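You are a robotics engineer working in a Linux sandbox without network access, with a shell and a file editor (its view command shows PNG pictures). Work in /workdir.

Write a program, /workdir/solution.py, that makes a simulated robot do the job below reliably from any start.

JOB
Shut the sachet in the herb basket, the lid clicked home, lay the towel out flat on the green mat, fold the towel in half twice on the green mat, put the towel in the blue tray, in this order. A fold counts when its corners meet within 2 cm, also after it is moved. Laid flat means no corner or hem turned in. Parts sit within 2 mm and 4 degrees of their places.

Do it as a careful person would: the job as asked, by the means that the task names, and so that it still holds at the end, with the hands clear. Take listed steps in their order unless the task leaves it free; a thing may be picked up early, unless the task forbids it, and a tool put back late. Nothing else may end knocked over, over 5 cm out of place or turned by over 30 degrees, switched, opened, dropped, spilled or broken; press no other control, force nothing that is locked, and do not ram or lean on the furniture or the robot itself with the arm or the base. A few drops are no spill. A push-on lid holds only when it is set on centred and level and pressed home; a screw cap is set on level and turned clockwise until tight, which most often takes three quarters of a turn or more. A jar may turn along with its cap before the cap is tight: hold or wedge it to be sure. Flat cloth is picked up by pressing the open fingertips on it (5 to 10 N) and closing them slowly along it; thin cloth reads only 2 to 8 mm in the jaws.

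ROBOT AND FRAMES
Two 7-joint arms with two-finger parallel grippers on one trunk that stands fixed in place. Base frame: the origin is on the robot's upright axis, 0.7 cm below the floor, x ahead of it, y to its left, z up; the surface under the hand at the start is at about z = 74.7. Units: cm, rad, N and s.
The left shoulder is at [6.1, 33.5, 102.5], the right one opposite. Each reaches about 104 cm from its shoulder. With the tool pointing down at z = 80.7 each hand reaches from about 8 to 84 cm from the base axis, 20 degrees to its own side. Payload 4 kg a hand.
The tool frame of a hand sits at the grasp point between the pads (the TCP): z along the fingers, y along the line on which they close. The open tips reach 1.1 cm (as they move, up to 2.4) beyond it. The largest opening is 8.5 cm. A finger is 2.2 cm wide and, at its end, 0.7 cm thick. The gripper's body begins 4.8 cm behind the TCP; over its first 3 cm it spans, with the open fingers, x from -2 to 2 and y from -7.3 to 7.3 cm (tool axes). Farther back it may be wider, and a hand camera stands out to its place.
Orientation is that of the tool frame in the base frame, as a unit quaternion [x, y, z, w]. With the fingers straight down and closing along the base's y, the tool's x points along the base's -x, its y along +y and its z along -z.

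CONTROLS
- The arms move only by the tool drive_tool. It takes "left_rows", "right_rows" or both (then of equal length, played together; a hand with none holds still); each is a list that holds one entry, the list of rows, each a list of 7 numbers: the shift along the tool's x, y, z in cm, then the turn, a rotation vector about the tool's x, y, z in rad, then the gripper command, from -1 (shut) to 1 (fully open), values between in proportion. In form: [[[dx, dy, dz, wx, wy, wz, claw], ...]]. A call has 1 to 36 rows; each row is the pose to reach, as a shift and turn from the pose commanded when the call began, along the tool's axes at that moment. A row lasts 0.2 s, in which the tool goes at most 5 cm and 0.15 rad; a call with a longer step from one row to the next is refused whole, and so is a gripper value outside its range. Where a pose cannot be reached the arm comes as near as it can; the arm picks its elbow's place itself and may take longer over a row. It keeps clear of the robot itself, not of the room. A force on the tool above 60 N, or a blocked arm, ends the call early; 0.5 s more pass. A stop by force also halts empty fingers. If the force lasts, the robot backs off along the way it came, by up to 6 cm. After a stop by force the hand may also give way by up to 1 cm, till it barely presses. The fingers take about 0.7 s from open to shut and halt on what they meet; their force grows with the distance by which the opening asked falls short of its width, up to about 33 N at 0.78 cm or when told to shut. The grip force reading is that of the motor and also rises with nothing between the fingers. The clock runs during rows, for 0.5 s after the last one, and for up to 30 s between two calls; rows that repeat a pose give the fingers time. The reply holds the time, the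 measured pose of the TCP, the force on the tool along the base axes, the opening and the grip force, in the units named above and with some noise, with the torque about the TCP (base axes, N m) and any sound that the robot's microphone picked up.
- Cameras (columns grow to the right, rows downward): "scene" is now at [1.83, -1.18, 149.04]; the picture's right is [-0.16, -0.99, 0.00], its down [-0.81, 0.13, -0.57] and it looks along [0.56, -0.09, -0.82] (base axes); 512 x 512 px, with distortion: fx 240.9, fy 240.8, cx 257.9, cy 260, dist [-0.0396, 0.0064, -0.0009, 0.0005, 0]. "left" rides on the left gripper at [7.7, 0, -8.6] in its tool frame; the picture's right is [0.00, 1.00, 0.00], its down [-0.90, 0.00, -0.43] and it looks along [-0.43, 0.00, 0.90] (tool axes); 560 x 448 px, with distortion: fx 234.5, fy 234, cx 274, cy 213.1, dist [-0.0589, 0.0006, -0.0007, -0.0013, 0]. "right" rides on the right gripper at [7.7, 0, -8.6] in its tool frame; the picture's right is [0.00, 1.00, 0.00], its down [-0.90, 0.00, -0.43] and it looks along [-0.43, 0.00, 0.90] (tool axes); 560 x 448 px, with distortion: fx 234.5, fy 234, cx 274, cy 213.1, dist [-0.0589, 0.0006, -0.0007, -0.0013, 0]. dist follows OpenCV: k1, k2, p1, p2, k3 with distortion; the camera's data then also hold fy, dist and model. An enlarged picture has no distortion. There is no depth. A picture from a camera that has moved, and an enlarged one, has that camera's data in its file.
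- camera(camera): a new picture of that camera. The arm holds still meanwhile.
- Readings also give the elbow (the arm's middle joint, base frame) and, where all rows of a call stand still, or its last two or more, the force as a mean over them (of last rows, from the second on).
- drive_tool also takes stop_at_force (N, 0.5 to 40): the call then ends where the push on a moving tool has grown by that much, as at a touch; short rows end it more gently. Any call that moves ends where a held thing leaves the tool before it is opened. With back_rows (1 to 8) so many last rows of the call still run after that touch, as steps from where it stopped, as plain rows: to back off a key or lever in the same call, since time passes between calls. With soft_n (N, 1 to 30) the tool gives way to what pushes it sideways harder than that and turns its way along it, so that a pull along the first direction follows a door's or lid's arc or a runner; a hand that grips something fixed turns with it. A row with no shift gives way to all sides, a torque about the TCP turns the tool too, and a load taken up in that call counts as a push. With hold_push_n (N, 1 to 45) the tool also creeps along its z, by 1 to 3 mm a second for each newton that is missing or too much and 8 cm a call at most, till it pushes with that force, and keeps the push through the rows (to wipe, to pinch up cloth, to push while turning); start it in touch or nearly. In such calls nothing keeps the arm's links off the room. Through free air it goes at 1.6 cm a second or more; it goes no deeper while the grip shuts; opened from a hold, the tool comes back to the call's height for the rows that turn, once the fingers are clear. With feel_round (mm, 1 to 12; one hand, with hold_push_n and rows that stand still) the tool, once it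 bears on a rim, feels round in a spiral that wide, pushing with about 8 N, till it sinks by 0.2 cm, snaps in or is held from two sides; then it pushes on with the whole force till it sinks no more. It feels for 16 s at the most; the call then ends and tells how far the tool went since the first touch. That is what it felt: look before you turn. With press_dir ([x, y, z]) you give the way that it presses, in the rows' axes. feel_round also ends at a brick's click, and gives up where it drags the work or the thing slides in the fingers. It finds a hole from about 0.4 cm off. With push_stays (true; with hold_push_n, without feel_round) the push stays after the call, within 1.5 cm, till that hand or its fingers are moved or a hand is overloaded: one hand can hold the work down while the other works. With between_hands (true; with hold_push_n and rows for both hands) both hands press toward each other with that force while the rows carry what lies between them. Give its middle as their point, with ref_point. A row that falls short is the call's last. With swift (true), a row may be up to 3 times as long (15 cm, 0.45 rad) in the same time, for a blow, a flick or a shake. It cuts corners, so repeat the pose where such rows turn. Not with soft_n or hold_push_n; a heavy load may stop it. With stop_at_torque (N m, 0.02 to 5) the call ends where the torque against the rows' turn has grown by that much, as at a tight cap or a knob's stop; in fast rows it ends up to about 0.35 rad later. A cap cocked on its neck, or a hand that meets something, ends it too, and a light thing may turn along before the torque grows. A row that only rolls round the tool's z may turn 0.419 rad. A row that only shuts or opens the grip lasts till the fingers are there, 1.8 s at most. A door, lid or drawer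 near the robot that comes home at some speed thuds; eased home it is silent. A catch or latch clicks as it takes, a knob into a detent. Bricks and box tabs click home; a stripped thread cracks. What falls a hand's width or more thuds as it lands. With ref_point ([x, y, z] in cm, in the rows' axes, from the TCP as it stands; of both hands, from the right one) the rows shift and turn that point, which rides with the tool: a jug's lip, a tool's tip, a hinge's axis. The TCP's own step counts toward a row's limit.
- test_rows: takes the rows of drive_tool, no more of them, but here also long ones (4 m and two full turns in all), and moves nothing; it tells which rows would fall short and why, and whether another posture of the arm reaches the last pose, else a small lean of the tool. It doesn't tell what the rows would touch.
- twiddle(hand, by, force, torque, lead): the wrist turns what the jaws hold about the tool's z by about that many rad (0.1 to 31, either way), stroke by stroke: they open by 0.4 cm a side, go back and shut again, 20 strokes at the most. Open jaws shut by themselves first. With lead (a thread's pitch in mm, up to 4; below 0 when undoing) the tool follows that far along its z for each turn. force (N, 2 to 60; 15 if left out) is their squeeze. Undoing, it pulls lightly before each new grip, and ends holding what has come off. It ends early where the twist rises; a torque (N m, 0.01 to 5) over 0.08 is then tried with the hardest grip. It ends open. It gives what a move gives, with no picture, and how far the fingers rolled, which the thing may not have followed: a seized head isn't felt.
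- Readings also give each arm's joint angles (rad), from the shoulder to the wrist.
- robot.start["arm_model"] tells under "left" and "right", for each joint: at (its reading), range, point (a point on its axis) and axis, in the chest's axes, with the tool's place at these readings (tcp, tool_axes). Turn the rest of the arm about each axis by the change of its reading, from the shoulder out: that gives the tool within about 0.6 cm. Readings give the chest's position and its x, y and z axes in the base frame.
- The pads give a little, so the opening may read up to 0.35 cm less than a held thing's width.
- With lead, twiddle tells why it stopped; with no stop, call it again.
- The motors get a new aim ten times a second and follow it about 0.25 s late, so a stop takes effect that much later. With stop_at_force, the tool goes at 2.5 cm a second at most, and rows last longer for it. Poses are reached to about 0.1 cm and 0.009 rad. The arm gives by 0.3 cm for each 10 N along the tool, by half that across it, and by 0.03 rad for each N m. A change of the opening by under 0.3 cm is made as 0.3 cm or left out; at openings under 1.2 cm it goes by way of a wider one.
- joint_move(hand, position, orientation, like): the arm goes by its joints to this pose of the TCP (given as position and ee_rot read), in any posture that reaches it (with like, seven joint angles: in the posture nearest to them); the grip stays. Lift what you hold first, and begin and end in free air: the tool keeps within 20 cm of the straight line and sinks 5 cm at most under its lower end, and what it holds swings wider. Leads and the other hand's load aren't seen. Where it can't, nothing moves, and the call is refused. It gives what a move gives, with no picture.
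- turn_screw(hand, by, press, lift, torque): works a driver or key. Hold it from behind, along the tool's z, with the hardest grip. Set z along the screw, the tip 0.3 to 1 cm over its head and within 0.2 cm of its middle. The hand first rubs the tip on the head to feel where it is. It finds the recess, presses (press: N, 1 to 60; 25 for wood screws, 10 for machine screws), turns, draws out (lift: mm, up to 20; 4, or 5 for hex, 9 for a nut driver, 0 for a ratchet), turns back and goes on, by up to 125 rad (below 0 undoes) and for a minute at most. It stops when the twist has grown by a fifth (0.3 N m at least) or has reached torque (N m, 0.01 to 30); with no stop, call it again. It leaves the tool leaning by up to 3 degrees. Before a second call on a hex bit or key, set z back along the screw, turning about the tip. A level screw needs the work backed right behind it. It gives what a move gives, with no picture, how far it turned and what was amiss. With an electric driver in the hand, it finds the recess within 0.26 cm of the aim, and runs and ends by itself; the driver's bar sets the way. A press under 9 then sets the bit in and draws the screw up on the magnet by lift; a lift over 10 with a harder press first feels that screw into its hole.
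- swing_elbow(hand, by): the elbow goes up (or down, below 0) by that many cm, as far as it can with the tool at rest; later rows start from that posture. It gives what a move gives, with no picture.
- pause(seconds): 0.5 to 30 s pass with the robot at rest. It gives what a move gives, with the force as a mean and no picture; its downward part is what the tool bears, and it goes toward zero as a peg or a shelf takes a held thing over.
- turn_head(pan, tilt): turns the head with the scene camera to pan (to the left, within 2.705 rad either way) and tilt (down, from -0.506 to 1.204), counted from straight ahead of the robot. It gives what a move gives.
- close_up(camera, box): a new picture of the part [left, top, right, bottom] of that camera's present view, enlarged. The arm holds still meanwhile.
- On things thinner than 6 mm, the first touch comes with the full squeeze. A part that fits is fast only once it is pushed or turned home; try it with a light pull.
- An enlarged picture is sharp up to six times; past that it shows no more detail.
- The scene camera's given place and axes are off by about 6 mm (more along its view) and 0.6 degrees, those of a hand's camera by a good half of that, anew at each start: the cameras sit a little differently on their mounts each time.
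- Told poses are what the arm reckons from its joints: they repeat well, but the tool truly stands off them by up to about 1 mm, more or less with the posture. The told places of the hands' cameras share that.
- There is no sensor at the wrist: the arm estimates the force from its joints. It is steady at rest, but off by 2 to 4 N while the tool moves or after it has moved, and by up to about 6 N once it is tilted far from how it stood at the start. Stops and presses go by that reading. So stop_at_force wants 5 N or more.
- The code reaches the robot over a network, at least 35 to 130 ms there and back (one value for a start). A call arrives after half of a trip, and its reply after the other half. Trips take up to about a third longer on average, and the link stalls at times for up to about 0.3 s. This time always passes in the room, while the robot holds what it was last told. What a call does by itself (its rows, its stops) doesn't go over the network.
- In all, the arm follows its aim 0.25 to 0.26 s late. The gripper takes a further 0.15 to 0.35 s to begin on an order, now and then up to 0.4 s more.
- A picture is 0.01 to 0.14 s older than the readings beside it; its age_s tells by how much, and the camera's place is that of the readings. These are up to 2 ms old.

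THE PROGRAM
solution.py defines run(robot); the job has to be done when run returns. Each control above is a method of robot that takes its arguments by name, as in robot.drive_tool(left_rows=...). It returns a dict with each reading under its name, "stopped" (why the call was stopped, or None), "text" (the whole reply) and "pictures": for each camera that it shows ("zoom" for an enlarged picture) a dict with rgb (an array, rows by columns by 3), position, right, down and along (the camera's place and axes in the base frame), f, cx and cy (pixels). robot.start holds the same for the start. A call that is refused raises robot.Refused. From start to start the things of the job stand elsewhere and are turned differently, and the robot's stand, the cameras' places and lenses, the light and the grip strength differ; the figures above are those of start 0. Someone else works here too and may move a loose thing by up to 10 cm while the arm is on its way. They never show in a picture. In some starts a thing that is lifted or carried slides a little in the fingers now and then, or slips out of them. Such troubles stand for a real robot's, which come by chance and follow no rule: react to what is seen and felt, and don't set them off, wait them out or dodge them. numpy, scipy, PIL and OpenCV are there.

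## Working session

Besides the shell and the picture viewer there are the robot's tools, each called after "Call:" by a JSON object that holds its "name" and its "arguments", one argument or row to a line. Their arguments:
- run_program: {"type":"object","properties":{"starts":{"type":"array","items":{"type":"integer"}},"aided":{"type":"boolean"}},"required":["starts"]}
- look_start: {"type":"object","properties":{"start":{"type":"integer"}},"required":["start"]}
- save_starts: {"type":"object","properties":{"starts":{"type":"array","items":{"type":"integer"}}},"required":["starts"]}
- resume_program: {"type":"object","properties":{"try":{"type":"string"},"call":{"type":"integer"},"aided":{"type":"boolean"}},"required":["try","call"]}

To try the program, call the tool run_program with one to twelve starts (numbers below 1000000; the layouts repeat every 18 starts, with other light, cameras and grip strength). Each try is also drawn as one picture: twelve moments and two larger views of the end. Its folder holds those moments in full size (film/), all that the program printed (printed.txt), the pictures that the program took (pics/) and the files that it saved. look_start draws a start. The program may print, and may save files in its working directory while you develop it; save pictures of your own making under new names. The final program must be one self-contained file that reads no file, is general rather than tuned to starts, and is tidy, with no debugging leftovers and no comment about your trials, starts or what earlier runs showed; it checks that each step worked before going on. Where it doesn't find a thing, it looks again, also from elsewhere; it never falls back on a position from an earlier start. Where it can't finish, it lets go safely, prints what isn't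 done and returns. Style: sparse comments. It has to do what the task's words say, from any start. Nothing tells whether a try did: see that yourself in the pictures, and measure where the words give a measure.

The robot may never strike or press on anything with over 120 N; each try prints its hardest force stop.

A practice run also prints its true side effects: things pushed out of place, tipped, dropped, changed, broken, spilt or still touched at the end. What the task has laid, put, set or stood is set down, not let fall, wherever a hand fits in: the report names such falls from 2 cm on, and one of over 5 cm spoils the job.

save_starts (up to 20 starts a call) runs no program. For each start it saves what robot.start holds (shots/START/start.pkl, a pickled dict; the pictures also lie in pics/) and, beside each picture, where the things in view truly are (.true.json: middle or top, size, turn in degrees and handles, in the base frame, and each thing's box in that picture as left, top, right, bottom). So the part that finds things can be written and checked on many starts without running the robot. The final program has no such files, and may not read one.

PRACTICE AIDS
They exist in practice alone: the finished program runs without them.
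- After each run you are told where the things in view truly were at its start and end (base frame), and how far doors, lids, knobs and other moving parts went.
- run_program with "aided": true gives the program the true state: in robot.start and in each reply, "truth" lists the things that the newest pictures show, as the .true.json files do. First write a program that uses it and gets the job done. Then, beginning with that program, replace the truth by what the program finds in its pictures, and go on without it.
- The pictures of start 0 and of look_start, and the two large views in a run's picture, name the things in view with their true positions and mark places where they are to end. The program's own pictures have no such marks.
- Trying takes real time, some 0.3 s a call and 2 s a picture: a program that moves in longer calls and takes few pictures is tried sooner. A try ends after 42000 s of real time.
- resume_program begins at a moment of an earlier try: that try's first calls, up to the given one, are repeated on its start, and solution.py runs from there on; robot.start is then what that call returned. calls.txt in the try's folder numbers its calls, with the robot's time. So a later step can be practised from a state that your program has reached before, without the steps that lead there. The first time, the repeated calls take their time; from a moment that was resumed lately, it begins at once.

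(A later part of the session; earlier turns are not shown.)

```bash
cd /workdir && cat src/p4_towel.py
```

```text
Grip = collections.namedtuple("Grip", "corner edge yaw inset layers")


class TowelWork:
    """Spreads the towel, folds it twice and lays it in the tray."""

    SIZE = np.array([39.7, 29.6])
    HALF, QUARTER = np.array([40.3, 15.6]), np.array([21.3, 16.2])
    LAYER = 0.45
    BITES = {1: (3.0, 0.45), 2: (4.2, 0.8), 4: (5.8, 1.45)}  # by layers: how far in and how high a finger pins them

    def __init__(self, bench):
        self.bench = bench
        self.site, self.out = self.choose_site()
        self.along = left_of(self.out)
        self.tried = []
        self.moves = []

    def choose_site(self):
        """Middle and outward axis of a place for the flat towel: on the mat, off the tray, within reach."""
        mat, tray = self.bench.mat, self.bench.tray_outline()

        def merit(x, y, turn):
            middle = np.array([x, y])
            far_left, near_left, near_right, far_right = box = rectangle(middle, towards(turn), self.SIZE[::-1])
            room = min(*(min(depth_in(mat, p), -depth_in(tray, p) - 2) for p in box),
                       *(-depth_in(box, p) - 2 for p in tray))
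            wrists = {"left": (far_left + [5, 0], near_left, near_right + [5, -10]), "right": (far_right, middle)}
            spans = np.array([norm(p - shoulder(hand)[:2]) for hand in SIDE for p in wrists[hand]])
            margins = np.r_[(room - 4) / 1.5, (72 - spans) / 2, (spans - 30) / 3]
            return -np.exp(-margins).sum() - turn ** 2

        x, y, turn = max(itertools.product(range(42, 66), range(-10, 40, 2), np.arange(-0.4, 0.41, 0.1)),
                         key=lambda option: merit(*option))
        return np.array([x, y], float), towards(turn)

    def spot(self, out, along, height):
        return at(self.site + self.out * out + self.along * along, self.bench.z + height)

    def survey(self, height=LAYER):
        bench = self.bench
        bench.park()
        z = bench.z + height
        for view in bench.scene_views(self.site):
            outline = find_towel(view, z, bench.mat)
            if outline is not None:
                around = [at(p + 5 * d, z) for p in outline[::10] for d in COMPASS[::12]]
                outline = find_towel(bench.zoom("scene", view, around), z, bench.mat)
            if outline is not None:
                return outline
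        raise Trouble("the towel isn't to be seen")

    def corner_near(self, hand, place):
        """The corner as the hand's camera sees it."""
        view, z = self.bench.look(hand), self.bench.z + self.LAYER
        outline = find_towel(view, z, self.bench.mat)
        fingers = view.project(self.bench.tips(hand))[1]
        corners = [] if outline is None else [
            c for c in corners_of(outline) if norm(c.place - place) < 6 and 12 < view.project(at(c.place, z))[1] < fingers - 22]
        if not corners:
            raise Trouble("the towel isn't where it was")
        return min(corners, key=lambda c: c.flaw + norm(c.place - place) / 2)

    def pin_of(self, grip):
        """Where the inner finger pins the cloth, and the way in from the edge."""
        inward = left_of(grip.edge) * np.copysign(1, grip.corner.inward @ left_of(grip.edge))
        inset = max(grip.inset, 2.4 / np.tan(np.clip(grip.corner.angle, 0.7, 1.5)))
        return grip.corner.place + inset * grip.edge + self.BITES[grip.layers][0] * inward, inward

    def sweep(self, hand, grip):
        """Poses in which one fingertip rests on the cloth while the other sweeps its edge in along the ground."""
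        (pin, inward), (depth, height) = self.pin_of(grip), self.BITES[grip.layers]
        pin = at(pin, self.bench.ground(pin) + height)
        sideways = least_lean(hand, [pin, pin + UP * 6], grip.yaw, inward * 0.2, level=True) - inward * 0.2
        poses = []
        for opening in np.arange(depth + 1.2, height + 0.75, -0.4):
            lean = sideways + inward * np.arcsin(height / (opening + 0.7))
            q = tips_at(pin + UP * 1.1 * np.sin(norm(sideways)), grip.yaw, lean, opening)
            closing = tool_axes(q)[:, 1]
            poses.append(moved(q, -closing * np.copysign(opening / 2, closing[:2] @ inward)))
        return poses

    def best_grip(self, hand, corner, edge, turn, inset):
        """The grip at a corner that leaves room for a later turn, and its ease."""
        def room(grip):
            poses = self.sweep(hand, grip)
            after = 2.2 - abs(grip.yaw + turn - heading(outward(hand, self.spot(0, 18 * SIDE[hand], 0))))
            reach = min(ease(hand, moved(poses[0], UP * 4)), ease(hand, poses[-1]), 0.55 - norm(poses[0][4:6]))
            before = 2.25 - abs(grip.yaw - heading(outward(hand, corner.place)))
            return min(reach, before, after, 0.05) - 0.01 * (towards(grip.yaw) @ edge)

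        grip = max((Grip(corner, edge, heading(edge) + k * PI, inset, 1) for k in (-1, 0, 1)), key=room)
        return grip, room(grip)

    def inspect(self, grips):
        """The grips with their corners as seen from straight above."""
        for _ in range(3):
            ways = {}
            for hand, (corner, _, yaw, *_) in grips.items():
                q = reaching(hand, at(corner.place - 6 * towards(yaw), self.bench.z + 9), yaw, opening=5)
                ways[hand] = [over_view(q, corner.place)]
            self.bench.move(ways)
            seen = {hand: grip._replace(corner=self.corner_near(hand, grip.corner.place)) for hand, grip in grips.items()}
            if all(norm(seen[hand].corner.place - grips[hand].corner.place) < 2.5 for hand in grips):
                return seen
            grips = seen
        raise Trouble("the towel's corner isn't clear")

    def take(self, grips):
        bench = self.bench
        sweeps = {hand: self.sweep(hand, grip) for hand, grip in grips.items()}
        bench.move({hand: [moved(poses[0], UP * h) for h in (6, 2.5)] for hand, poses in sweeps.items()})
        for hand, poses in sweeps.items():
            bench.go(hand, moved(poses[0], -UP * 0.4), step=0.4, stop_at_force=6)
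            level = bench.position(hand)[2] - poses[0][2] - 0.1
            sweeps[hand] = [moved(q, UP * level) for q in poses]
        bench.drive(sweeps)
        bench.grip(0, *grips)
        self.check_hold(grips)

    def check_hold(self, grips):
        if any(self.bench.opening(hand) < 0.18 * grip.layers for hand, grip in grips.items()):
            raise Trouble("the towel isn't in the fingers")

    def carry(self, grips, ways, turn=0.0, lean=(0, 0)):
        self.bench.move({hand: [reaching(hand, p, grips[hand].yaw + turn, lean) for p in way]
                         for hand, way in ways.items()}, step=3)
        self.check_hold(grips)

    def release(self, hands, away):
        bench = self.bench
        bench.grip(5, *hands)
        poses = {hand: bench.pose(hand) for hand in hands}
        bench.move({hand: [reaching(hand, bench.tips(hand) + at(away, 2.5), q[3], q[4:6], 5)]
                    for hand, q in poses.items()}, step=1.5)

    def staleness(self, corner):
        return 1.5 * sum(norm(corner.place - place) < 3 for place in self.tried)

    def drag_out(self, outline):
        """Hangs the towel from one corner and draws it out over the mat, which leaves another corner at its tail."""
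        middle = outline.mean(axis=0)
        options = []
        for corner, hand in itertools.product(corners_of(outline), SIDE):
            offset = middle - corner.place
            prominence = offset @ self.along if self.moves == ["drag"] else min(norm(offset), 15)
            cost = corner.flaw - prominence / 8 + self.staleness(corner) + 2 * (hand == "right")
            turns = wrap(heading(-self.along) - heading(corner.inward)) + 2 * PI * np.arange(-1, 2)
            for edge, turn in itertools.product(edges_of(corner), turns):
                grip, room = self.best_grip(hand, corner, edge, turn, 1.9)
                options.append((cost + abs(turn) / 20 - 20 * min(room, 0) - room, hand, grip, turn))
        if not options:
            raise Trouble("the towel shows no corner")
        _, hand, grip, turn = min(options, key=lambda option: option[0])
        self.tried.append(grip.corner.place)
        grips = self.inspect({hand: grip})
        self.take(grips)
        self.moves = []
        self.carry(grips, {hand: [at((grip.corner.place + middle) / 2, self.bench.z + 25)]})
        first, last = (-19, min(28, 15 + depth_in(self.bench.mat, self.spot(3, 20, 0)))) if hand == "left" else (-12, 6)
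        way = [self.spot(9 - 8 * u, first + (last - first) * u, h) for u, h in ((0, 51), (0.2, 43), (0.55, 22), (1, 1.2))]
        for part in (way[:1], way[1:]):
            self.carry(grips, {hand: part}, turn)
        self.release(grips, self.along * 2)
        self.moves, self.tried = ["drag"], []

    def pairs(self, outline):
        """Pairs of corners that span a long edge or a diagonal, with their cost."""
        corners = [c for c in corners_of(outline) if c.angle < 2.2 and c.flaw < 2.5]
        edge_tries = 5 if area(outline) > 0.75 * self.SIZE.prod() else 2
        for a, b in itertools.permutations(corners, 2):
            gap, way = norm(b.place - a.place), unit(b.place - a.place)
            across = (outline - a.place) @ left_of(way)
            if across.max() < -across.min():
                continue
            cost = a.flaw + b.flaw + self.staleness(a) + self.staleness(b)
            askew = np.arccos(np.clip([edges_of(a)[0] @ way, -edges_of(b)[1] @ way], -1, 1))
            if (-5.5 < gap - self.SIZE[0] < 2 and across.max() > 20
                    and min(4 * askew + [a.flaw, b.flaw]) < 1.8 and askew.max() < 0.85):
                if self.moves.count("edge") < edge_tries:
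                    yield cost - across.min() / 8 + abs(gap - self.SIZE[0]) / 3, a, b, "edge"
            elif -7.5 < gap - norm(self.SIZE) < 4 and self.moves == ["drag"]:
                yield cost + 4 + abs(gap - norm(self.SIZE)) / 8, a, b, "diagonal"

    def pair_grips(self, left, right, span):
        """Both hands' grips and the turn that brings them side by side; None if out of reach."""
        line = unit(left.place - right.place)
        turn = wrap(heading(self.along) - heading(line))
        grips = {}
        for hand, corner in (("left", left), ("right", right)):
            # A diagonal is held beside its corners, so that they stay clear of the crease.
            offset = -1.9 * SIDE[hand] * line if span == "edge" else corner.flanks[int(hand == "left")]
            grips[hand], room = self.best_grip(hand, corner, unit(offset), turn, norm(offset))
            if room < -0.04 or line[1] < -0.1:
                return None
        return grips, turn

    def lay_out(self, grips, turn, span, middle):
        """Hangs the towel between both hands and draws it out over the site."""
        self.tried += [grip.corner.place for grip in grips.values()]
        grips = self.inspect(grips)
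        self.take(grips)
        self.moves.append(span)
        left, right = (grip.corner.place for grip in grips.values())
        held = {hand: self.bench.tips(hand) for hand in SIDE}
        slack = (self.SIZE[0] if span == "edge" else norm(self.SIZE)) - norm(left - right)
        half = (norm(held["left"] - held["right"]) + np.clip(slack, -1, 3)) / 2
        self.carry(grips, {hand: [p + UP * 22] for hand, p in held.items()})
        side = np.copysign(1, (middle - left) @ left_of(right - left)) if span == "edge" else -1
        profile = {"edge": ((20, 31), (13, 24), (-2, 10), (-12, 0.9)),
                   "diagonal": ((19, 37), (19, 31), (6, 25), (-6, 10), (-16, 0.9))}[span]
        self.carry(grips, {hand: [self.spot(side * out, half * SIDE[hand], h) for out, h in profile] for hand in SIDE}, turn)
        self.release(grips, -side * self.out)
        self.tried = [self.spot(-side * 14.5, (half + 2) * SIDE[hand], 0)[:2] for hand in SIDE] if span == "edge" else []

    def spread(self, outline):
        for cost, a, b, span in sorted(self.pairs(outline), key=lambda pair: pair[0]):
            plan = self.pair_grips(a, b, span) or self.pair_grips(b, a, span)
            if cost < 8 and plan:
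                return self.lay_out(*plan, span, outline.mean(axis=0))
        return self.drag_out(outline)

    def flat_edges(self, outline):
        """Grips at the near and the far edge if the towel lies flat on the mat within reach, else None."""
        quad = quadrilateral(outline, self.SIZE)
        if quad is None or any(c.flaw > 1.3 or depth_in(self.bench.mat, c.place) < 1 for c in quad):
            return None
        plans = [self.pair_grips(*pair, "edge") for pair in (quad[:2], quad[:1:-1])]
        if not all(plans) or abs(plans[0][1]) > 0.35:
            return None
        near, far = (self.inspect(grips) for grips, _ in plans)
        corners = [grip.corner for grip in (near["left"], near["right"], far["right"], far["left"])]
        lengths = [norm(a.place - b.place) for a, b in zip(corners, corners[1:] + corners[:1])]
        return (near, far) if abs(lengths - np.tile(self.SIZE, 2)).max() < 1.3 else None

    def lay_flat(self):
        for _ in range(8):
            outline = self.survey()
            edges = self.flat_edges(outline)
            if edges:
                self.moves, self.tried = [], []
                return edges
            self.spread(outline)
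        raise Trouble("the towel doesn't lie flat yet")

    def fold(self, grips, targets, way, top, height, tilt):
        """Carries the held corners over in an arc and lays them on the targets."""
        bench = self.bench
        ways = {hand: [] for hand in grips}
        for (hand, grip), k in itertools.product(grips.items(), range(1, 9)):
            start, held = bench.pose(hand), bench.tips(hand)[:2]
            offset = held - grip.corner.place
            end = targets[hand] + offset - 2 * (offset @ way) * way
            u = (1 - np.cos(PI * k / 8)) / 4 + k / 16
            rise = 0.5 + (height - 0.5) * u + top * abs(np.sin(PI * k / 8)) ** 0.8
            lean = start[4:6] * max(0, 1 - k / 4) - way * tilt * max(0, k - 2) / 6
            ways[hand].append(reaching(hand, at(held + (end - held) * u, bench.z + rise), start[3], lean))
        bench.move(ways, step=3)
        self.check_hold(grips)

    def fold_lengthwise(self, near, far):
        along = unit(sum(SIDE[hand] * grip.corner.place for grips in (near, far) for hand, grip in grips.items()))
        way = left_of(along)
        skew = np.mean([far[hand].corner.place - near[hand].corner.place for hand in SIDE], axis=0) @ along
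        self.take(far)
        # The upper layer gains length on the inside of the next fold, so it starts a little back.
        targets = {hand: near[hand].corner.place + (skew / 2 - back) * along - 0.3 * way
                   for hand, back in zip(SIDE, (1.15, 0.65))}
        self.fold(far, targets, way, 9, 1.8, 0.35)
        self.release(far, way)

    def folded_corners(self, size, height):
        quad = quadrilateral(self.survey(height), size)
        if quad is None:
            raise Trouble("the towel isn't folded evenly")
        return quad

    def fold_across(self):
        near_left, near_right, _, _ = self.folded_corners(self.HALF, 0.8)
        out = left_of(unit(near_right.place - near_left.place))
        grip, target = self.inspect({hand: Grip(corner, out, heading(out), 5.5, 2)
                                     for hand, corner in zip(SIDE, (near_left, near_right))}).values()
        way = unit(target.corner.place - grip.corner.place)
        self.bench.park("right")
        self.take({"left": grip})
        self.fold({"left": grip}, {"left": target.corner.place + 0.2 * out}, way, 13, 2.8, 0.5)
        self.release(["left"], 6 * way)

    def square_up(self, hand, corner, edge):
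        """Taps the layers that stand out at the open end back into line with the others."""
        bench, way = self.bench, -left_of(edge)
        ahead = heading(outward(hand, corner.place))
        yaw = ahead + wrap(heading(way) - ahead, PI)
        corner = self.inspect({hand: Grip(corner, edge, yaw, 0, 4)})[hand].corner
        above, ready, beside, home = (
            reaching(hand, at(corner.place + 1.1 * edge + s * way, bench.ground(corner.place) + h), yaw)
            for s, h in ((2.3, 9), (2.3, 4.5), (2.3, 0.3), (-0.5, 0.3)))
        bench.grip(0, hand)
        bench.go(hand, above, ready)
        bench.go(hand, beside, step=0.5, stop_at_force=8)
        if bench.position(hand)[2] < beside[2] + 0.3:
            bench.go(hand, home, beside, step=0.5, stop_at_force=10)
        bench.go(hand, above)
        return corner

    def tray_plans(self, grip):
        """For each way along the tray that the towel can be drawn out: its merit, the turn and where the fingers end."""
        bench = self.bench
        inward = self.pin_of(grip)[1]

        def room(middle, way):
            track = rectangle(middle - 1.2 * way, way, self.QUARTER + [5.6, 0])
            walls = min(depth_in(bench.tray_outline(-0.5), p) for p in track)
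            return min(walls, -depth_in(track, bench.basket) - 2.8, 2.5) - norm(middle - bench.tray) / 8

        spots = [bench.tray + a * bench.tray_axis + b * left_of(bench.tray_axis)
                 for a in np.arange(-7, 7.1, 0.25) for b in range(-3, 4)]
        for way in (bench.tray_axis, -bench.tray_axis):
            middle = max(spots, key=lambda p: room(p, way))
            turn = wrap(heading(-way) - heading(inward))
            end = (middle + (self.QUARTER[0] / 2 - self.BITES[4][0]) * way
                   + (grip.inset - self.QUARTER[1] / 2) * towards(heading(grip.edge) + turn))
            reach = min(ease("right", reaching("right", at(end - 18 * way, bench.z + 25), grip.yaw + turn)),
                        ease("right", tips_at(at(end + 3 * way, bench.z + 4), grip.yaw + turn)))
            yield room(middle, way) + 5 * min(reach, 0.08) - abs(turn) / 2, turn, end, way

    def put_away(self):
        bench, hand = self.bench, "right"
        near_left, corner, _, _ = self.folded_corners(self.QUARTER, 1.5)
        bench.inspect_tray(hand)
        out = left_of(unit(corner.place - near_left.place))
        corner = self.square_up(hand, corner, out)
        grips = self.inspect({hand: Grip(corner, out, heading(out), 5.5, 4)})
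        _, turn, end, way = max(self.tray_plans(grips[hand]), key=lambda plan: plan[0])
        pin, inward = self.pin_of(grips[hand])
        self.take(grips)
        self.carry(grips, {hand: [at(pin + s * inward, bench.z + h) for s, h in ((2, 9), (8, 17), (8, 25))]},
                   lean=0.4 * inward)
        profile = ((18, 25), (18, 17), (13, 13), (6, 7.5), (0, 3.2), (-0.7, 2.0))
        self.carry(grips, {hand: [at(end - s * way, bench.z + h) for s, h in profile]}, turn)
        # One finger stays on the towel while the other lets its end spread out, then slides it clear of the wall.
        q = bench.pose(hand)
        wide = self.BITES[4][0] + 1
        steps = [(min(opening, wide), 0) for opening in range(2, 11)] + [(wide, back) for back in (0.8, 1.6, 2.4)]
        bench.drive({hand: [tips_at(at(end + way * (opening / 2 - back), bench.z + 2.0), q[3], q[4:6], opening)
                            for opening, back in steps]})
        with contextlib.suppress(Trouble):
            bench.go(hand, moved(bench.pose(hand), UP * 7))

    def check_tray(self):
        outline = self.survey(2.0)
        if min(depth_in(self.bench.tray_outline(), p) for p in outline) < -2:
            raise Trouble("the towel isn't in the tray")
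        if abs(bounding_box(outline)[2] - self.QUARTER).max() > 2.5:
            raise Trouble("the towel didn't stay folded")

    def recover(self):
        """Lowers a held towel onto the mat, lets go and brings the arms back to their usual posture."""
        bench = self.bench
        ways = {}
        for hand in SIDE:
            tips, yaw = bench.tips(hand), bench.pose(hand)[3]
            if bench.asked[hand] == 0 and bench.opening(hand) > 0.15 and tips[2] > bench.z + 6:
                place = self.spot(0, -8, 0) if depth_in(bench.tray_outline(3), tips) > 0 else tips
                ways[hand] = [reaching(hand, at(place, z), yaw) for z in (tips[2], bench.z + 5)]
        if ways:
            with contextlib.suppress(Trouble):
                bench.move(ways, step=3)
        bench.grip(5, *SIDE)
        bench.park()

    def attempt(self):
        self.fold_lengthwise(*persist(self.lay_flat, self.recover, 6))
        persist(self.fold_across, self.recover, 3)
        persist(self.put_away, self.recover, 3)
        self.check_tray()

    def run(self):
        persist(self.attempt, self.recover, 4)
```

```bash
cd /workdir && cat src/p1_core.py src/p5_main.py; ls dev
```

```text
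"""Shuts the sachet in the herb basket, spreads the towel, folds it twice and lays it in the tray.

Lengths are in cm, angles in rad. A tool pose is the vector [x, y, z, yaw, lean x, lean y, opening]:
yaw is the heading of the camera's side, lean the way the fingers point, as an angle from straight down.
"""
import collections
import contextlib
import itertools

import cv2
import numpy as np
from scipy import ndimage
from scipy.optimize import least_squares
from scipy.spatial.transform import Rotation

PI = np.pi
UP = np.array([0.0, 0.0, 1.0])
SIDE = {"left": 1, "right": -1}
OTHER = {"left": "right", "right": "left"}
UPPER_ARM, FOREARM, HAND = 42.08, 31.43, 30.95
WIDE = 8.5


class Trouble(Exception):
    """A step went wrong and may be tried again."""


def persist(step, recover, times):
    for left in range(times - 1, -1, -1):
        try:
            return step()
        except Trouble as trouble:
            with contextlib.suppress(Trouble):
                recover()
            if not left:
                raise
            print(f"{trouble}; trying again")


def norm(v):
    return float(np.linalg.norm(v))


def unit(v):
    return np.asarray(v, float) / max(norm(v), 1e-9)


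def heading(v):
    return float(np.arctan2(v[1], v[0]))


def towards(angle):
    return np.array([np.cos(angle), np.sin(angle)])


def left_of(v):
    return np.array([-v[1], v[0]])


def wrap(angle, period=2 * PI):
    return (angle + period / 2) % period - period / 2


def at(xy, z):
    return np.array([xy[0], xy[1], z], float)


def pose(p, yaw, lean=(0, 0), opening=WIDE):
    return np.array([*p, yaw, *lean, opening], float)


def moved(q, shift=(0, 0, 0), opening=None):
    return np.array([*(q[:3] + shift), *q[3:6], q[6] if opening is None else opening])


def lean_matrix(lean):
    return Rotation.from_rotvec([lean[1], -lean[0], 0]).as_matrix()


def tool_axes(q):
    c, s = towards(q[3])
    return lean_matrix(q[4:6]) @ np.array([[c, s, 0], [s, -c, 0], [0, 0, -1]])


def tip_length(opening):
    """How far the fingertips reach beyond the TCP."""
    return 1.1 + 0.935 * (np.sqrt(5.715 ** 2 - (opening / 2 - 0.49) ** 2) - 4.3)


def tips_at(p, yaw, lean=(0, 0), opening=0.0):
    """The pose that has the point between the fingertips at p."""
    q = pose(p, yaw, lean, opening)
    return moved(q, -tool_axes(q)[:, 2] * tip_length(opening))


def shoulder(hand):
    return np.array([6.1, 33.5 * SIDE[hand], 102.5])


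def outward(hand, p):
    return unit(p[:2] - shoulder(hand)[:2])


def ease(hand, q):
    """Room left to the arm's nearest limit, roughly in rad; below 0 the pose is out of reach."""
    z = tool_axes(q)[:, 2]
    wrist = q[:3] - HAND * z - shoulder(hand)
    d = norm(wrist)
    if not 24.5 < d < 73:
        return min(d - 24.5, 73 - d) / 10
    bend = np.arccos((d * d + FOREARM ** 2 - UPPER_ARM ** 2) / (2 * d * FOREARM))
    slope = np.arcsin(wrist[2] / d) - bend
    forearm = at(unit(wrist[:2]) * np.cos(slope), np.sin(slope))
    return min(1.65 - np.arccos(np.clip(forearm @ z, -1, 1)), (d - 24.5) / 10, (73 - d) / 10,
               1.25 + SIDE[hand] * heading(wrist), 2.5 - abs(q[3] - heading(wrist)))


def least_lean(hand, points, yaw, lean=(0, 0), level=False):
    """The lean nearest the given one with which the fingertips reach all the points; level keeps both tips level."""
    out = outward(hand, np.mean(points, axis=0))
    if level:
        out = towards(yaw) * np.copysign(1, out @ towards(yaw))
    options = [lean + out * a for a in sorted(np.arange(-0.4, 1.1, 0.04), key=abs)]
    rooms = []
    for option in options:
        rooms.append(min(ease(hand, tips_at(p, yaw, option)) for p in points))
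        if rooms[-1] >= 0.08:
            return option
    return options[int(np.argmax(rooms))]


def reaching(hand, p, yaw, lean=(0, 0), opening=0.0):
    return tips_at(p, yaw, least_lean(hand, [p], yaw, lean), opening)


def over_view(q, place):
    """The pose shifted so that the hand's camera looks down on the place as steeply as its view allows."""
    camera, side = q[:3] + tool_axes(q) @ [7.7, 0, -8.6], towards(q[3])
    return moved(q, at(place[:2] + (1.5 + 20 * max(0, -q[4:6] @ side)) * side - camera[:2], 0))


class View:
    """A picture with its camera."""

    def __init__(self, picture, shift=0.0):
        self.rgb = np.asarray(picture["rgb"], np.uint8)
        self.origin = np.asarray(picture["position"], float) + shift
        self.axes = np.array([picture["right"], picture["down"], picture["along"]], float)
        self.focal = np.array([picture["f"], picture.get("fy") or picture["f"]])
        self.centre = np.array([picture["cx"], picture["cy"]])
        self.dist = np.zeros(5) if picture.get("dist") is None else np.asarray(picture["dist"], float)

    def distort(self, xy):
        k1, k2, p1, p2, k3 = self.dist
        x, y = xy[..., 0], xy[..., 1]
        r2 = np.minimum(x * x + y * y, 4.0)
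        g = 1 + r2 * (k1 + r2 * (k2 + r2 * k3))
        return np.stack([x * g + 2 * p1 * x * y + p2 * (r2 + 2 * x * x),
                         y * g + p1 * (r2 + 2 * y * y) + 2 * p2 * x * y], -1)

    def project(self, points):
        c = (np.asarray(points, float) - self.origin) @ self.axes.T
        return self.distort(c[..., :2] / np.maximum(c[..., 2:], 0.1)) * self.focal + self.centre

    def rays(self, pixels):
        seen = (np.asarray(pixels, float) - self.centre) / self.focal
        xy = seen
        for _ in range(8):
            xy = xy + seen - self.distort(xy)
        return xy @ self.axes[:2] + self.axes[2]

    def on_plane(self, pixels, z):
        rays = self.rays(pixels)
        return self.origin[:2] + rays[..., :2] * (z - self.origin[2]) / np.minimum(rays[..., 2:], -0.02)

    def sample(self, points):
        """Colours at a grid of points; black outside the picture."""
        return cv2.remap(self.rgb, self.project(points).astype(np.float32), None, cv2.INTER_LINEAR)


class Body:
    """The robot's arms and cameras."""

    def __init__(self, robot):
        self.robot = robot
        self.state = robot.start
        self.asked = {hand: WIDE for hand in SIDE}
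        self.mount_error = {camera: np.zeros(3) for camera in ("left", "right", "scene")}

    def call(self, control, **arguments):
        try:
            reply = getattr(self.robot, control)(**arguments)
        except self.robot.Refused as refusal:
            raise Trouble(f"{control} was refused: {refusal}")
        if "left_position" in reply:
            self.state = reply
        return reply

    def position(self, hand):
        return np.array(self.state[hand + "_position"], float)

    def axes(self, hand):
        return Rotation.from_quat(self.state[hand + "_ee_rot"]).as_matrix()

    def opening(self, hand):
        return self.state[hand + "_opening"]

    def joints(self, hand):
        return np.array(self.state[hand + "_joint angles"], float)

    def heard(self, *sounds):
        return any(line.startswith("heard") and sound in line
                   for line in self.state["text"].splitlines() for sound in sounds)

    def tips(self, hand):
        return self.position(hand) + self.axes(hand)[:, 2] * tip_length(self.opening(hand))

    def pose(self, hand):
        p, axes = self.position(hand), self.axes(hand)
        lean = unit(axes[:2, 2]) * np.arccos(np.clip(-axes[2, 2], -1, 1))
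        ahead = heading(outward(hand, p - HAND * axes[:, 2]))
        yaw = ahead + wrap(heading(lean_matrix(lean).T @ axes[:, 0]) - ahead)
        return pose(p, yaw, lean, self.asked[hand])

    def drive(self, paths, **options):
        """Plays one pose a row for each hand; tells whether the robot stopped early."""
        for first in range(0, len(next(iter(paths.values()))), 36):
            rows = {}
            for hand, path in paths.items():
                p, back = self.position(hand), self.axes(hand).T
                part = path[first:first + 36]
                rows[hand + "_rows"] = [[
                    np.r_[back @ (q[:3] - p), Rotation.from_matrix(back @ tool_axes(q)).as_rotvec(),
                          np.clip(2 * q[6] / WIDE - 1, -1, 1)].tolist() for q in part]]
                self.asked[hand] = part[-1][6]
            if self.call("drive_tool", **rows, **options)["stopped"]:
                return True
            for hand, path in paths.items():
                if not options and norm(self.position(hand) - path[first:first + 36][-1][:3]) > 1.5:
                    return True
        return False

    def move(self, ways, step=4.5, **options):
        """Takes the hands through their waypoints together, at most step cm a row."""
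        now = {hand: self.pose(hand) for hand in ways}
        paths = {hand: [] for hand in ways}
        for aims in zip(*ways.values()):
            gaps = {hand: aim - now[hand] for hand, aim in zip(ways, aims)}
            n = 1 + int(max(max(norm(g[:3]) / step, (abs(g[3]) + norm(g[4:6])) / 0.14) for g in gaps.values()))
            for hand, gap in gaps.items():
                paths[hand] += [now[hand] + gap * (k + 1) / n for k in range(n)]
                now[hand] = now[hand] + gap
        stopped = self.drive(paths, **options)
        if options:
            return stopped
        if not self.state["stopped"] and 0.7 < max(norm(self.position(hand) - now[hand][:3]) for hand in now) < 4:
            stopped = self.drive({hand: [(self.pose(hand) + q) / 2, q] for hand, q in now.items()})
        if stopped:
            raise Trouble(f"a move ended early: {self.state['stopped'] or 'out of reach'}")
        return False

    def go(self, hand, *way, **options):
        return self.move({hand: way}, **options)

    def grip(self, opening, *hands):
        self.drive({hand: [moved(self.pose(hand), opening=opening)] for hand in hands})

    def look(self, camera):
        picture = self.call("camera", camera=camera)["pictures"][camera]
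        return self.view(camera, picture)

    def view(self, camera, picture):
        error = self.mount_error[camera]
        return View(picture, error if camera == "scene" else self.axes(camera) @ error)

    def zoom(self, camera, view, points):
        """A close-up of the part of the view that holds the points."""
        pixels, size = view.project(points), np.array(view.rgb.shape[1::-1])
        half = size / 2 * min(1.0, np.max(np.ptp(pixels, axis=0) / size))
        middle = np.clip((pixels.min(axis=0) + pixels.max(axis=0)) / 2, half, size - half)
        box = [int(v) for v in (*(middle - half), *(middle + half))]
        return self.view(camera, self.call("close_up", camera=camera, box=box)["pictures"]["zoom"])


def run(robot):
    bench = Bench(robot)
    to_do = {"shut the sachet in the basket": BasketWork, "fold the towel and put it in the tray": TowelWork}
    try:
        bench.get_ready()
        for task, work in list(to_do.items()):
            work(bench).run()
            del to_do[task]
    except Trouble as trouble:
        print(f"Not done ({trouble}): " + "; ".join(to_do))
    with contextlib.suppress(Trouble):
        bench.park()
_cal.py
_p.py
b1.py
b2.py
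b3.py
b4.py
base0.py
c1.py
corn.py
corr.py
dbg.py
det.py
dry.py
dry2.py
ds.pkl
ds.py
e1.py
e10.py
e11.py
e12.py
e13.py
e14.py
e15.py
e16.py
e17.py
e18.py
e19.py
e2.py
e3.py
e4.py
e5.py
e6.py
e7.py
e8.py
e9.py
emp.py
fails.py
feat.py
fin.py
final_v1.py
hooks.py
last.py
lastz.py
lay.py
lint.py
masks.py
mc.py
mk.sh
mont.py
mv.py
nb.py
outl.pkl
pairs.py
pick.py
pinches.py
reach.py
rej.py
rep.py
res.sh
s40.py
seq.py
show.sh
sites.py
src_ctx3
src_ctx4
src_ctx5
src_ctx6
src_ctx7a
src_longside
sum.sh
t1.py
t2.py
t3.py
t4.py
t5.py
t6.py
t7.py
t8.py
tail.py
tg.py
tl.py
trays.py
util.py
v.py
var.py
zs.py
```

```bash
cd /workdir && cat src/p2_vision.py
```

```text
TRAY_SIZE, TRAY_RIM, TRAY_FLOOR = np.array([36.0, 26.0]), 3.5, 0.4
BASKET_HEIGHT, LID_SEAT = 4.4, 3.6
PROFILES = {  # (radius, height over the foot) of what makes a part's outline
    "sachet": [(1.4, 0.0), (1.83, 0.45), (1.83, 2.75), (1.4, 3.2)],
    "lid": [(2.8, 0.0), (2.8, 1.0), (0.8, 2.7)],
    "basket": [(2.15, 0.0), (2.77, 3.3), (2.77, 3.6), (2.45, 4.4)],
}
COMPASS = towards(np.linspace(0, 2 * PI, 48, endpoint=False)).T


def disc(size):
    return cv2.getStructuringElement(cv2.MORPH_ELLIPSE, (size, size))


def tints(rgb):
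    logs = np.log(cv2.GaussianBlur(rgb.astype(np.float32), (0, 0), 0.8) + 6)
    return logs[..., 0] - logs[..., 1], logs[..., 2] - logs[..., 1]


def colours(rgb):
    """A mask for each thing's colour; the mat serves as the white balance."""
    red, blue = tints(rgb)
    mat = (red < -0.08) & (blue + red / 2 < -0.15) & (abs(blue - red - 0.05) < 0.25)
    light = np.median(rgb[..., 1])
    if mat.mean() > 0.05:
        light = np.median(rgb[..., 1][mat])
        red = red - np.clip(np.median(red[mat]) + 0.27, -0.12, 0.12)
        blue = blue - np.clip(np.median(blue[mat]) + 0.19, -0.12, 0.12)
    cool, green = blue - red, -blue - red / 2
    pink = (red > 0.12) & (blue > -0.11 - 0.15 * red)
    lit = cv2.morphologyEx(np.uint8(pink & (rgb[..., 0] > 0.9 * light)), cv2.MORPH_CLOSE, disc(21))
    return {
        "mat": (abs(cool - 0.05) < 0.22) & (green > 0.18),
        "tray": (cool > 0.24) & (green < 0.13),
        "towel": pink & (lit > 0),
        "olive": (cool < -0.17) & (green > 0.22),
        "teal": (cool > 0.25) & (green > 0.13),
        "greenish": (cool > -0.1) & (green > 0.1) & (red < -0.1),
        "grey": (cool < 0.2) & (green < 0.19) & (red < 0.25),
        "not blue": cool < 0.07,
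    }


def part_masks(name, masks):
    """Several masks for a part, as glare or its background may spoil one."""
    return {"sachet": [masks["olive"]], "lid": [masks["teal"], masks["greenish"]],
            "basket": [masks["grey"], masks["grey"] & masks["not blue"], masks["not blue"]]}[name]


def blobs(mask, speck=3):
    """Outer contours in pixels, the largest first."""
    mask = cv2.morphologyEx(cv2.medianBlur(np.uint8(mask), 3), cv2.MORPH_OPEN, disc(speck))
    contours, _ = cv2.findContours(mask, cv2.RETR_LIST, cv2.CHAIN_APPROX_NONE)
    outer = [c for c in contours if cv2.contourArea(c, True) < -20]
    return [c[:, 0].astype(float) for c in sorted(outer, key=cv2.contourArea, reverse=True)]


def area(polygon):
    return cv2.contourArea(np.float32(polygon))


def depth_in(polygon, p):
    return cv2.pointPolygonTest(np.float32(polygon), (float(p[0]), float(p[1])), True)


def bounding_box(polygon):
    """Middle, long axis (leftward) and size of the smallest rectangle round the polygon."""
    middle, size, degrees = cv2.minAreaRect(np.float32(polygon))
    axis = towards(np.radians(degrees) + (PI / 2 if size[0] < size[1] else 0))
    return np.array(middle), axis * np.copysign(1, axis[1]), np.array(sorted(size, reverse=True))


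def rectangle(middle, axis, size):
    return np.array([middle + axis * a * size[0] / 2 + left_of(axis) * b * size[1] / 2
                     for a, b in ((1, 1), (-1, 1), (-1, -1), (1, -1))])


def fit_solid(view, pixels, solid, guess):
    """Fits a convex solid's outline to a blob; gives its parameters and the misfit in cm."""
    seen = (pixels @ COMPASS.T).max(axis=0) + 0.4
    pixel = (solid(guess).mean(axis=0) - view.origin) @ view.axes[2] / view.focal[0]
    fit = least_squares(lambda x: (view.project(solid(x)) @ COMPASS.T).max(axis=0) - seen, guess,
                        loss="soft_l1", max_nfev=30)
    return fit.x, np.percentile(abs(fit.fun), 75) * abs(pixel)


def part_solid(name, foot):
    return np.concatenate([np.c_[COMPASS * r, np.full(len(COMPASS), h)] for r, h in PROFILES[name]]) + foot


def find_part(view, name, z, near, within, tolerance, any_height=False):
    """The middle of the part's foot, or None."""
    radius, height = PROFILES[name][1]
    best, least = None, tolerance
    for pixels in itertools.chain(*(blobs(mask, 5)[:25] for mask in part_masks(name, colours(view.rgb)))):
        polygon = view.on_plane(pixels, z + height)
        middle = polygon.mean(axis=0)
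        if norm(middle - near[:2]) < within and 0.5 < area(polygon) / (PI * radius ** 2) < 3.5:
            x, misfit = fit_solid(view, pixels, lambda x: part_solid(name, [*x, z][:3]),
                                  at(middle, z) if any_height else middle)
            if misfit < least:
                best, least = np.array([*x, z][:3]), misfit
    return best


def find_mat(view, z):
    polygons = [view.on_plane(p, z) for p in blobs(colours(view.rgb)["mat"], 5)[:6]]
    polygons = [p for p in polygons if area(p) > 150 and np.abs(p).max() < 150]
    if not polygons or area(polygons[0]) < 1500:
        return None
    return cv2.convexHull(np.float32(np.concatenate(polygons)))[:, 0].astype(float)


def find_tray(view, z, mat):
    """The tray's middle and long axis, or None."""
    def solid(x):
        return np.array([at(p, z + h) for p in rectangle(x[:2], towards(x[2]), TRAY_SIZE) for h in (0.3, TRAY_RIM)])

    masks = colours(view.rgb)
    for pixels in blobs(ndimage.binary_closing(masks["tray"] | masks["teal"]))[:4]:
        middle, axis, size = bounding_box(view.on_plane(pixels, z + TRAY_RIM))
        if depth_in(mat, middle) > 0 and size[1] > 15:
            x, misfit = fit_solid(view, pixels, solid, np.array([*middle, heading(axis)]))
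            if misfit < 1.5:
                return x[:2], towards(x[2])
    return None


def finger_outline(opening):
    """Points on the open fingertips' outline as the hand's camera sees it, in the tool's axes."""
    y, z = opening / 2, tip_length(opening)
    edges = [((0.83, y + 0.8, z - 0.5), (0.83, y + 0.8, z - 0.1)), ((0.83, y + 0.7, z), (0.83, y + 0.2, z)),
             ((0.7, y, z), (-0.7, y, z)), ((-1.07, y, z - 0.4), (-1.07, y, z - 2.2))]
    side = np.concatenate([np.linspace(a, b, 10) for a, b in edges])
    return np.concatenate([side, side * [1, -1, 1]])


def camera_offset(view, fingers):
    """How far the camera truly is from its told place, by where it sees the fingertips against the mat."""
    red, blue = tints(view.rgb)
    green = np.uint8(np.clip(-(red + blue) * 250 + 60, 0, 255))
    _, behind = cv2.threshold(cv2.medianBlur(green, 5), 0, 1, cv2.THRESH_OTSU)
    field = ndimage.distance_transform_edt(behind) - ndimage.distance_transform_edt(1 - behind)
    field = ndimage.gaussian_filter(field - np.sign(field) / 2, 1)

    def misses(offset):
        u, v = view.project(fingers - offset).T
        return np.r_[ndimage.map_coordinates(field, [v, u], order=1, mode="nearest"), offset]

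    fits = [least_squares(misses, guess, loss="soft_l1") for guess in itertools.product((-0.3, 0.3), repeat=3)]
    best = min(fits, key=lambda fit: fit.cost)
    return best.x if np.percentile(abs(best.fun), 75) < 3.5 else None


Corner = collections.namedtuple("Corner", "place inward angle flaw flanks")


def find_towel(view, z, mat):
    """The towel's outline at height z, anticlockwise with a point every 2 mm, or None."""
    for pixels in blobs(colours(view.rgb)["towel"], 3)[:6]:
        outline = view.on_plane(pixels, z)
        if area(outline) > 10 and depth_in(mat, np.median(outline, axis=0)) > -3:
            outline = outline[::int(np.sign(cv2.contourArea(np.float32(outline), True)))]
            outline = ndimage.gaussian_filter1d(outline, 1, axis=0, mode="wrap")
            run = np.cumsum(np.linalg.norm(outline - np.roll(outline, 1, axis=0), axis=1))
            return np.stack([np.interp(np.arange(0, run[-1], 0.2), run, v, period=run[-1]) for v in outline.T], -1)
    return None


def fit_line(points):
    """A point on the line, its direction along the points, and how far they stray from it."""
    middle = points.mean(axis=0)
    way = np.linalg.svd(points - middle, full_matrices=False)[2][0]
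    return middle, way * np.copysign(1, way @ (points[-1] - points[0])), np.std(points @ left_of(way))


def corners_of(outline):
    """The outline's convex points; flaw grows as one looks less like a corner of the cloth."""
    back, ahead = (np.roll(outline, k, axis=0) - outline for k in (9, -9))
    angles = (np.arctan2(*back.T[::-1]) - np.arctan2(*ahead.T[::-1])) % (2 * PI)
    corners = []
    for i in np.flatnonzero((angles == ndimage.minimum_filter1d(angles, 15, mode="wrap")) & (angles < 2.5)):
        (p, a, bend_a), (q, b, bend_b) = (fit_line(outline.take(i + k * np.arange(3, 16), axis=0, mode="wrap"))
                                          for k in (-1, 1))
        angle, inward = np.arccos(np.clip(a @ b, -1, 1)), unit(a + b)
        tip = p + a * np.linalg.lstsq(np.c_[a, -b], q - p, rcond=None)[0][0]
        blunt = np.linalg.norm(outline - tip, axis=1).min()
        flaw = max(angle - 1.6, 0) * 2 + max(1.3 - angle, 0) + blunt * np.sin(angle / 2) * 2 + (bend_a + bend_b) * 3
        place = tip if norm(tip - outline[i]) < 0.8 else outline[i]
        corners.append(Corner(place, inward, angle, flaw, outline.take([i + 35, i - 35], axis=0, mode="wrap") - place))
    return corners


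def edges_of(corner):
    """The ways in which the outline leaves the corner, onward and back."""
    return [towards(heading(corner.inward) + side * min(corner.angle, 1.75) / 2) for side in (-1, 1)]


def bulge(outline, a, b):
    """How far the outline strays from the straight line on its way from a to b."""
    i, j = (np.argmin(np.linalg.norm(outline - p, axis=1)) for p in (a, b))
    return np.abs((np.roll(outline, -i, axis=0)[:(j - i) % len(outline) + 1] - a) @ left_of(unit(b - a))).max()


def quadrilateral(outline, size):
    """The near left, near right, far right and far left corner; None unless the outline is a rectangle of that size."""
    corners, box = corners_of(outline), bounding_box(outline)
    picks = [min(range(len(corners)), key=lambda k: norm(corners[k].place - p), default=None) for p in rectangle(*box)]
    if len(set(picks)) < 4 or abs(box[2] - size).max() > 2.5:
        return None
    quad = [corners[k] for k in picks]
    return quad if all(bulge(outline, a.place, b.place) < 1.8 for a, b in zip(quad, quad[1:] + quad[:1])) else None
```

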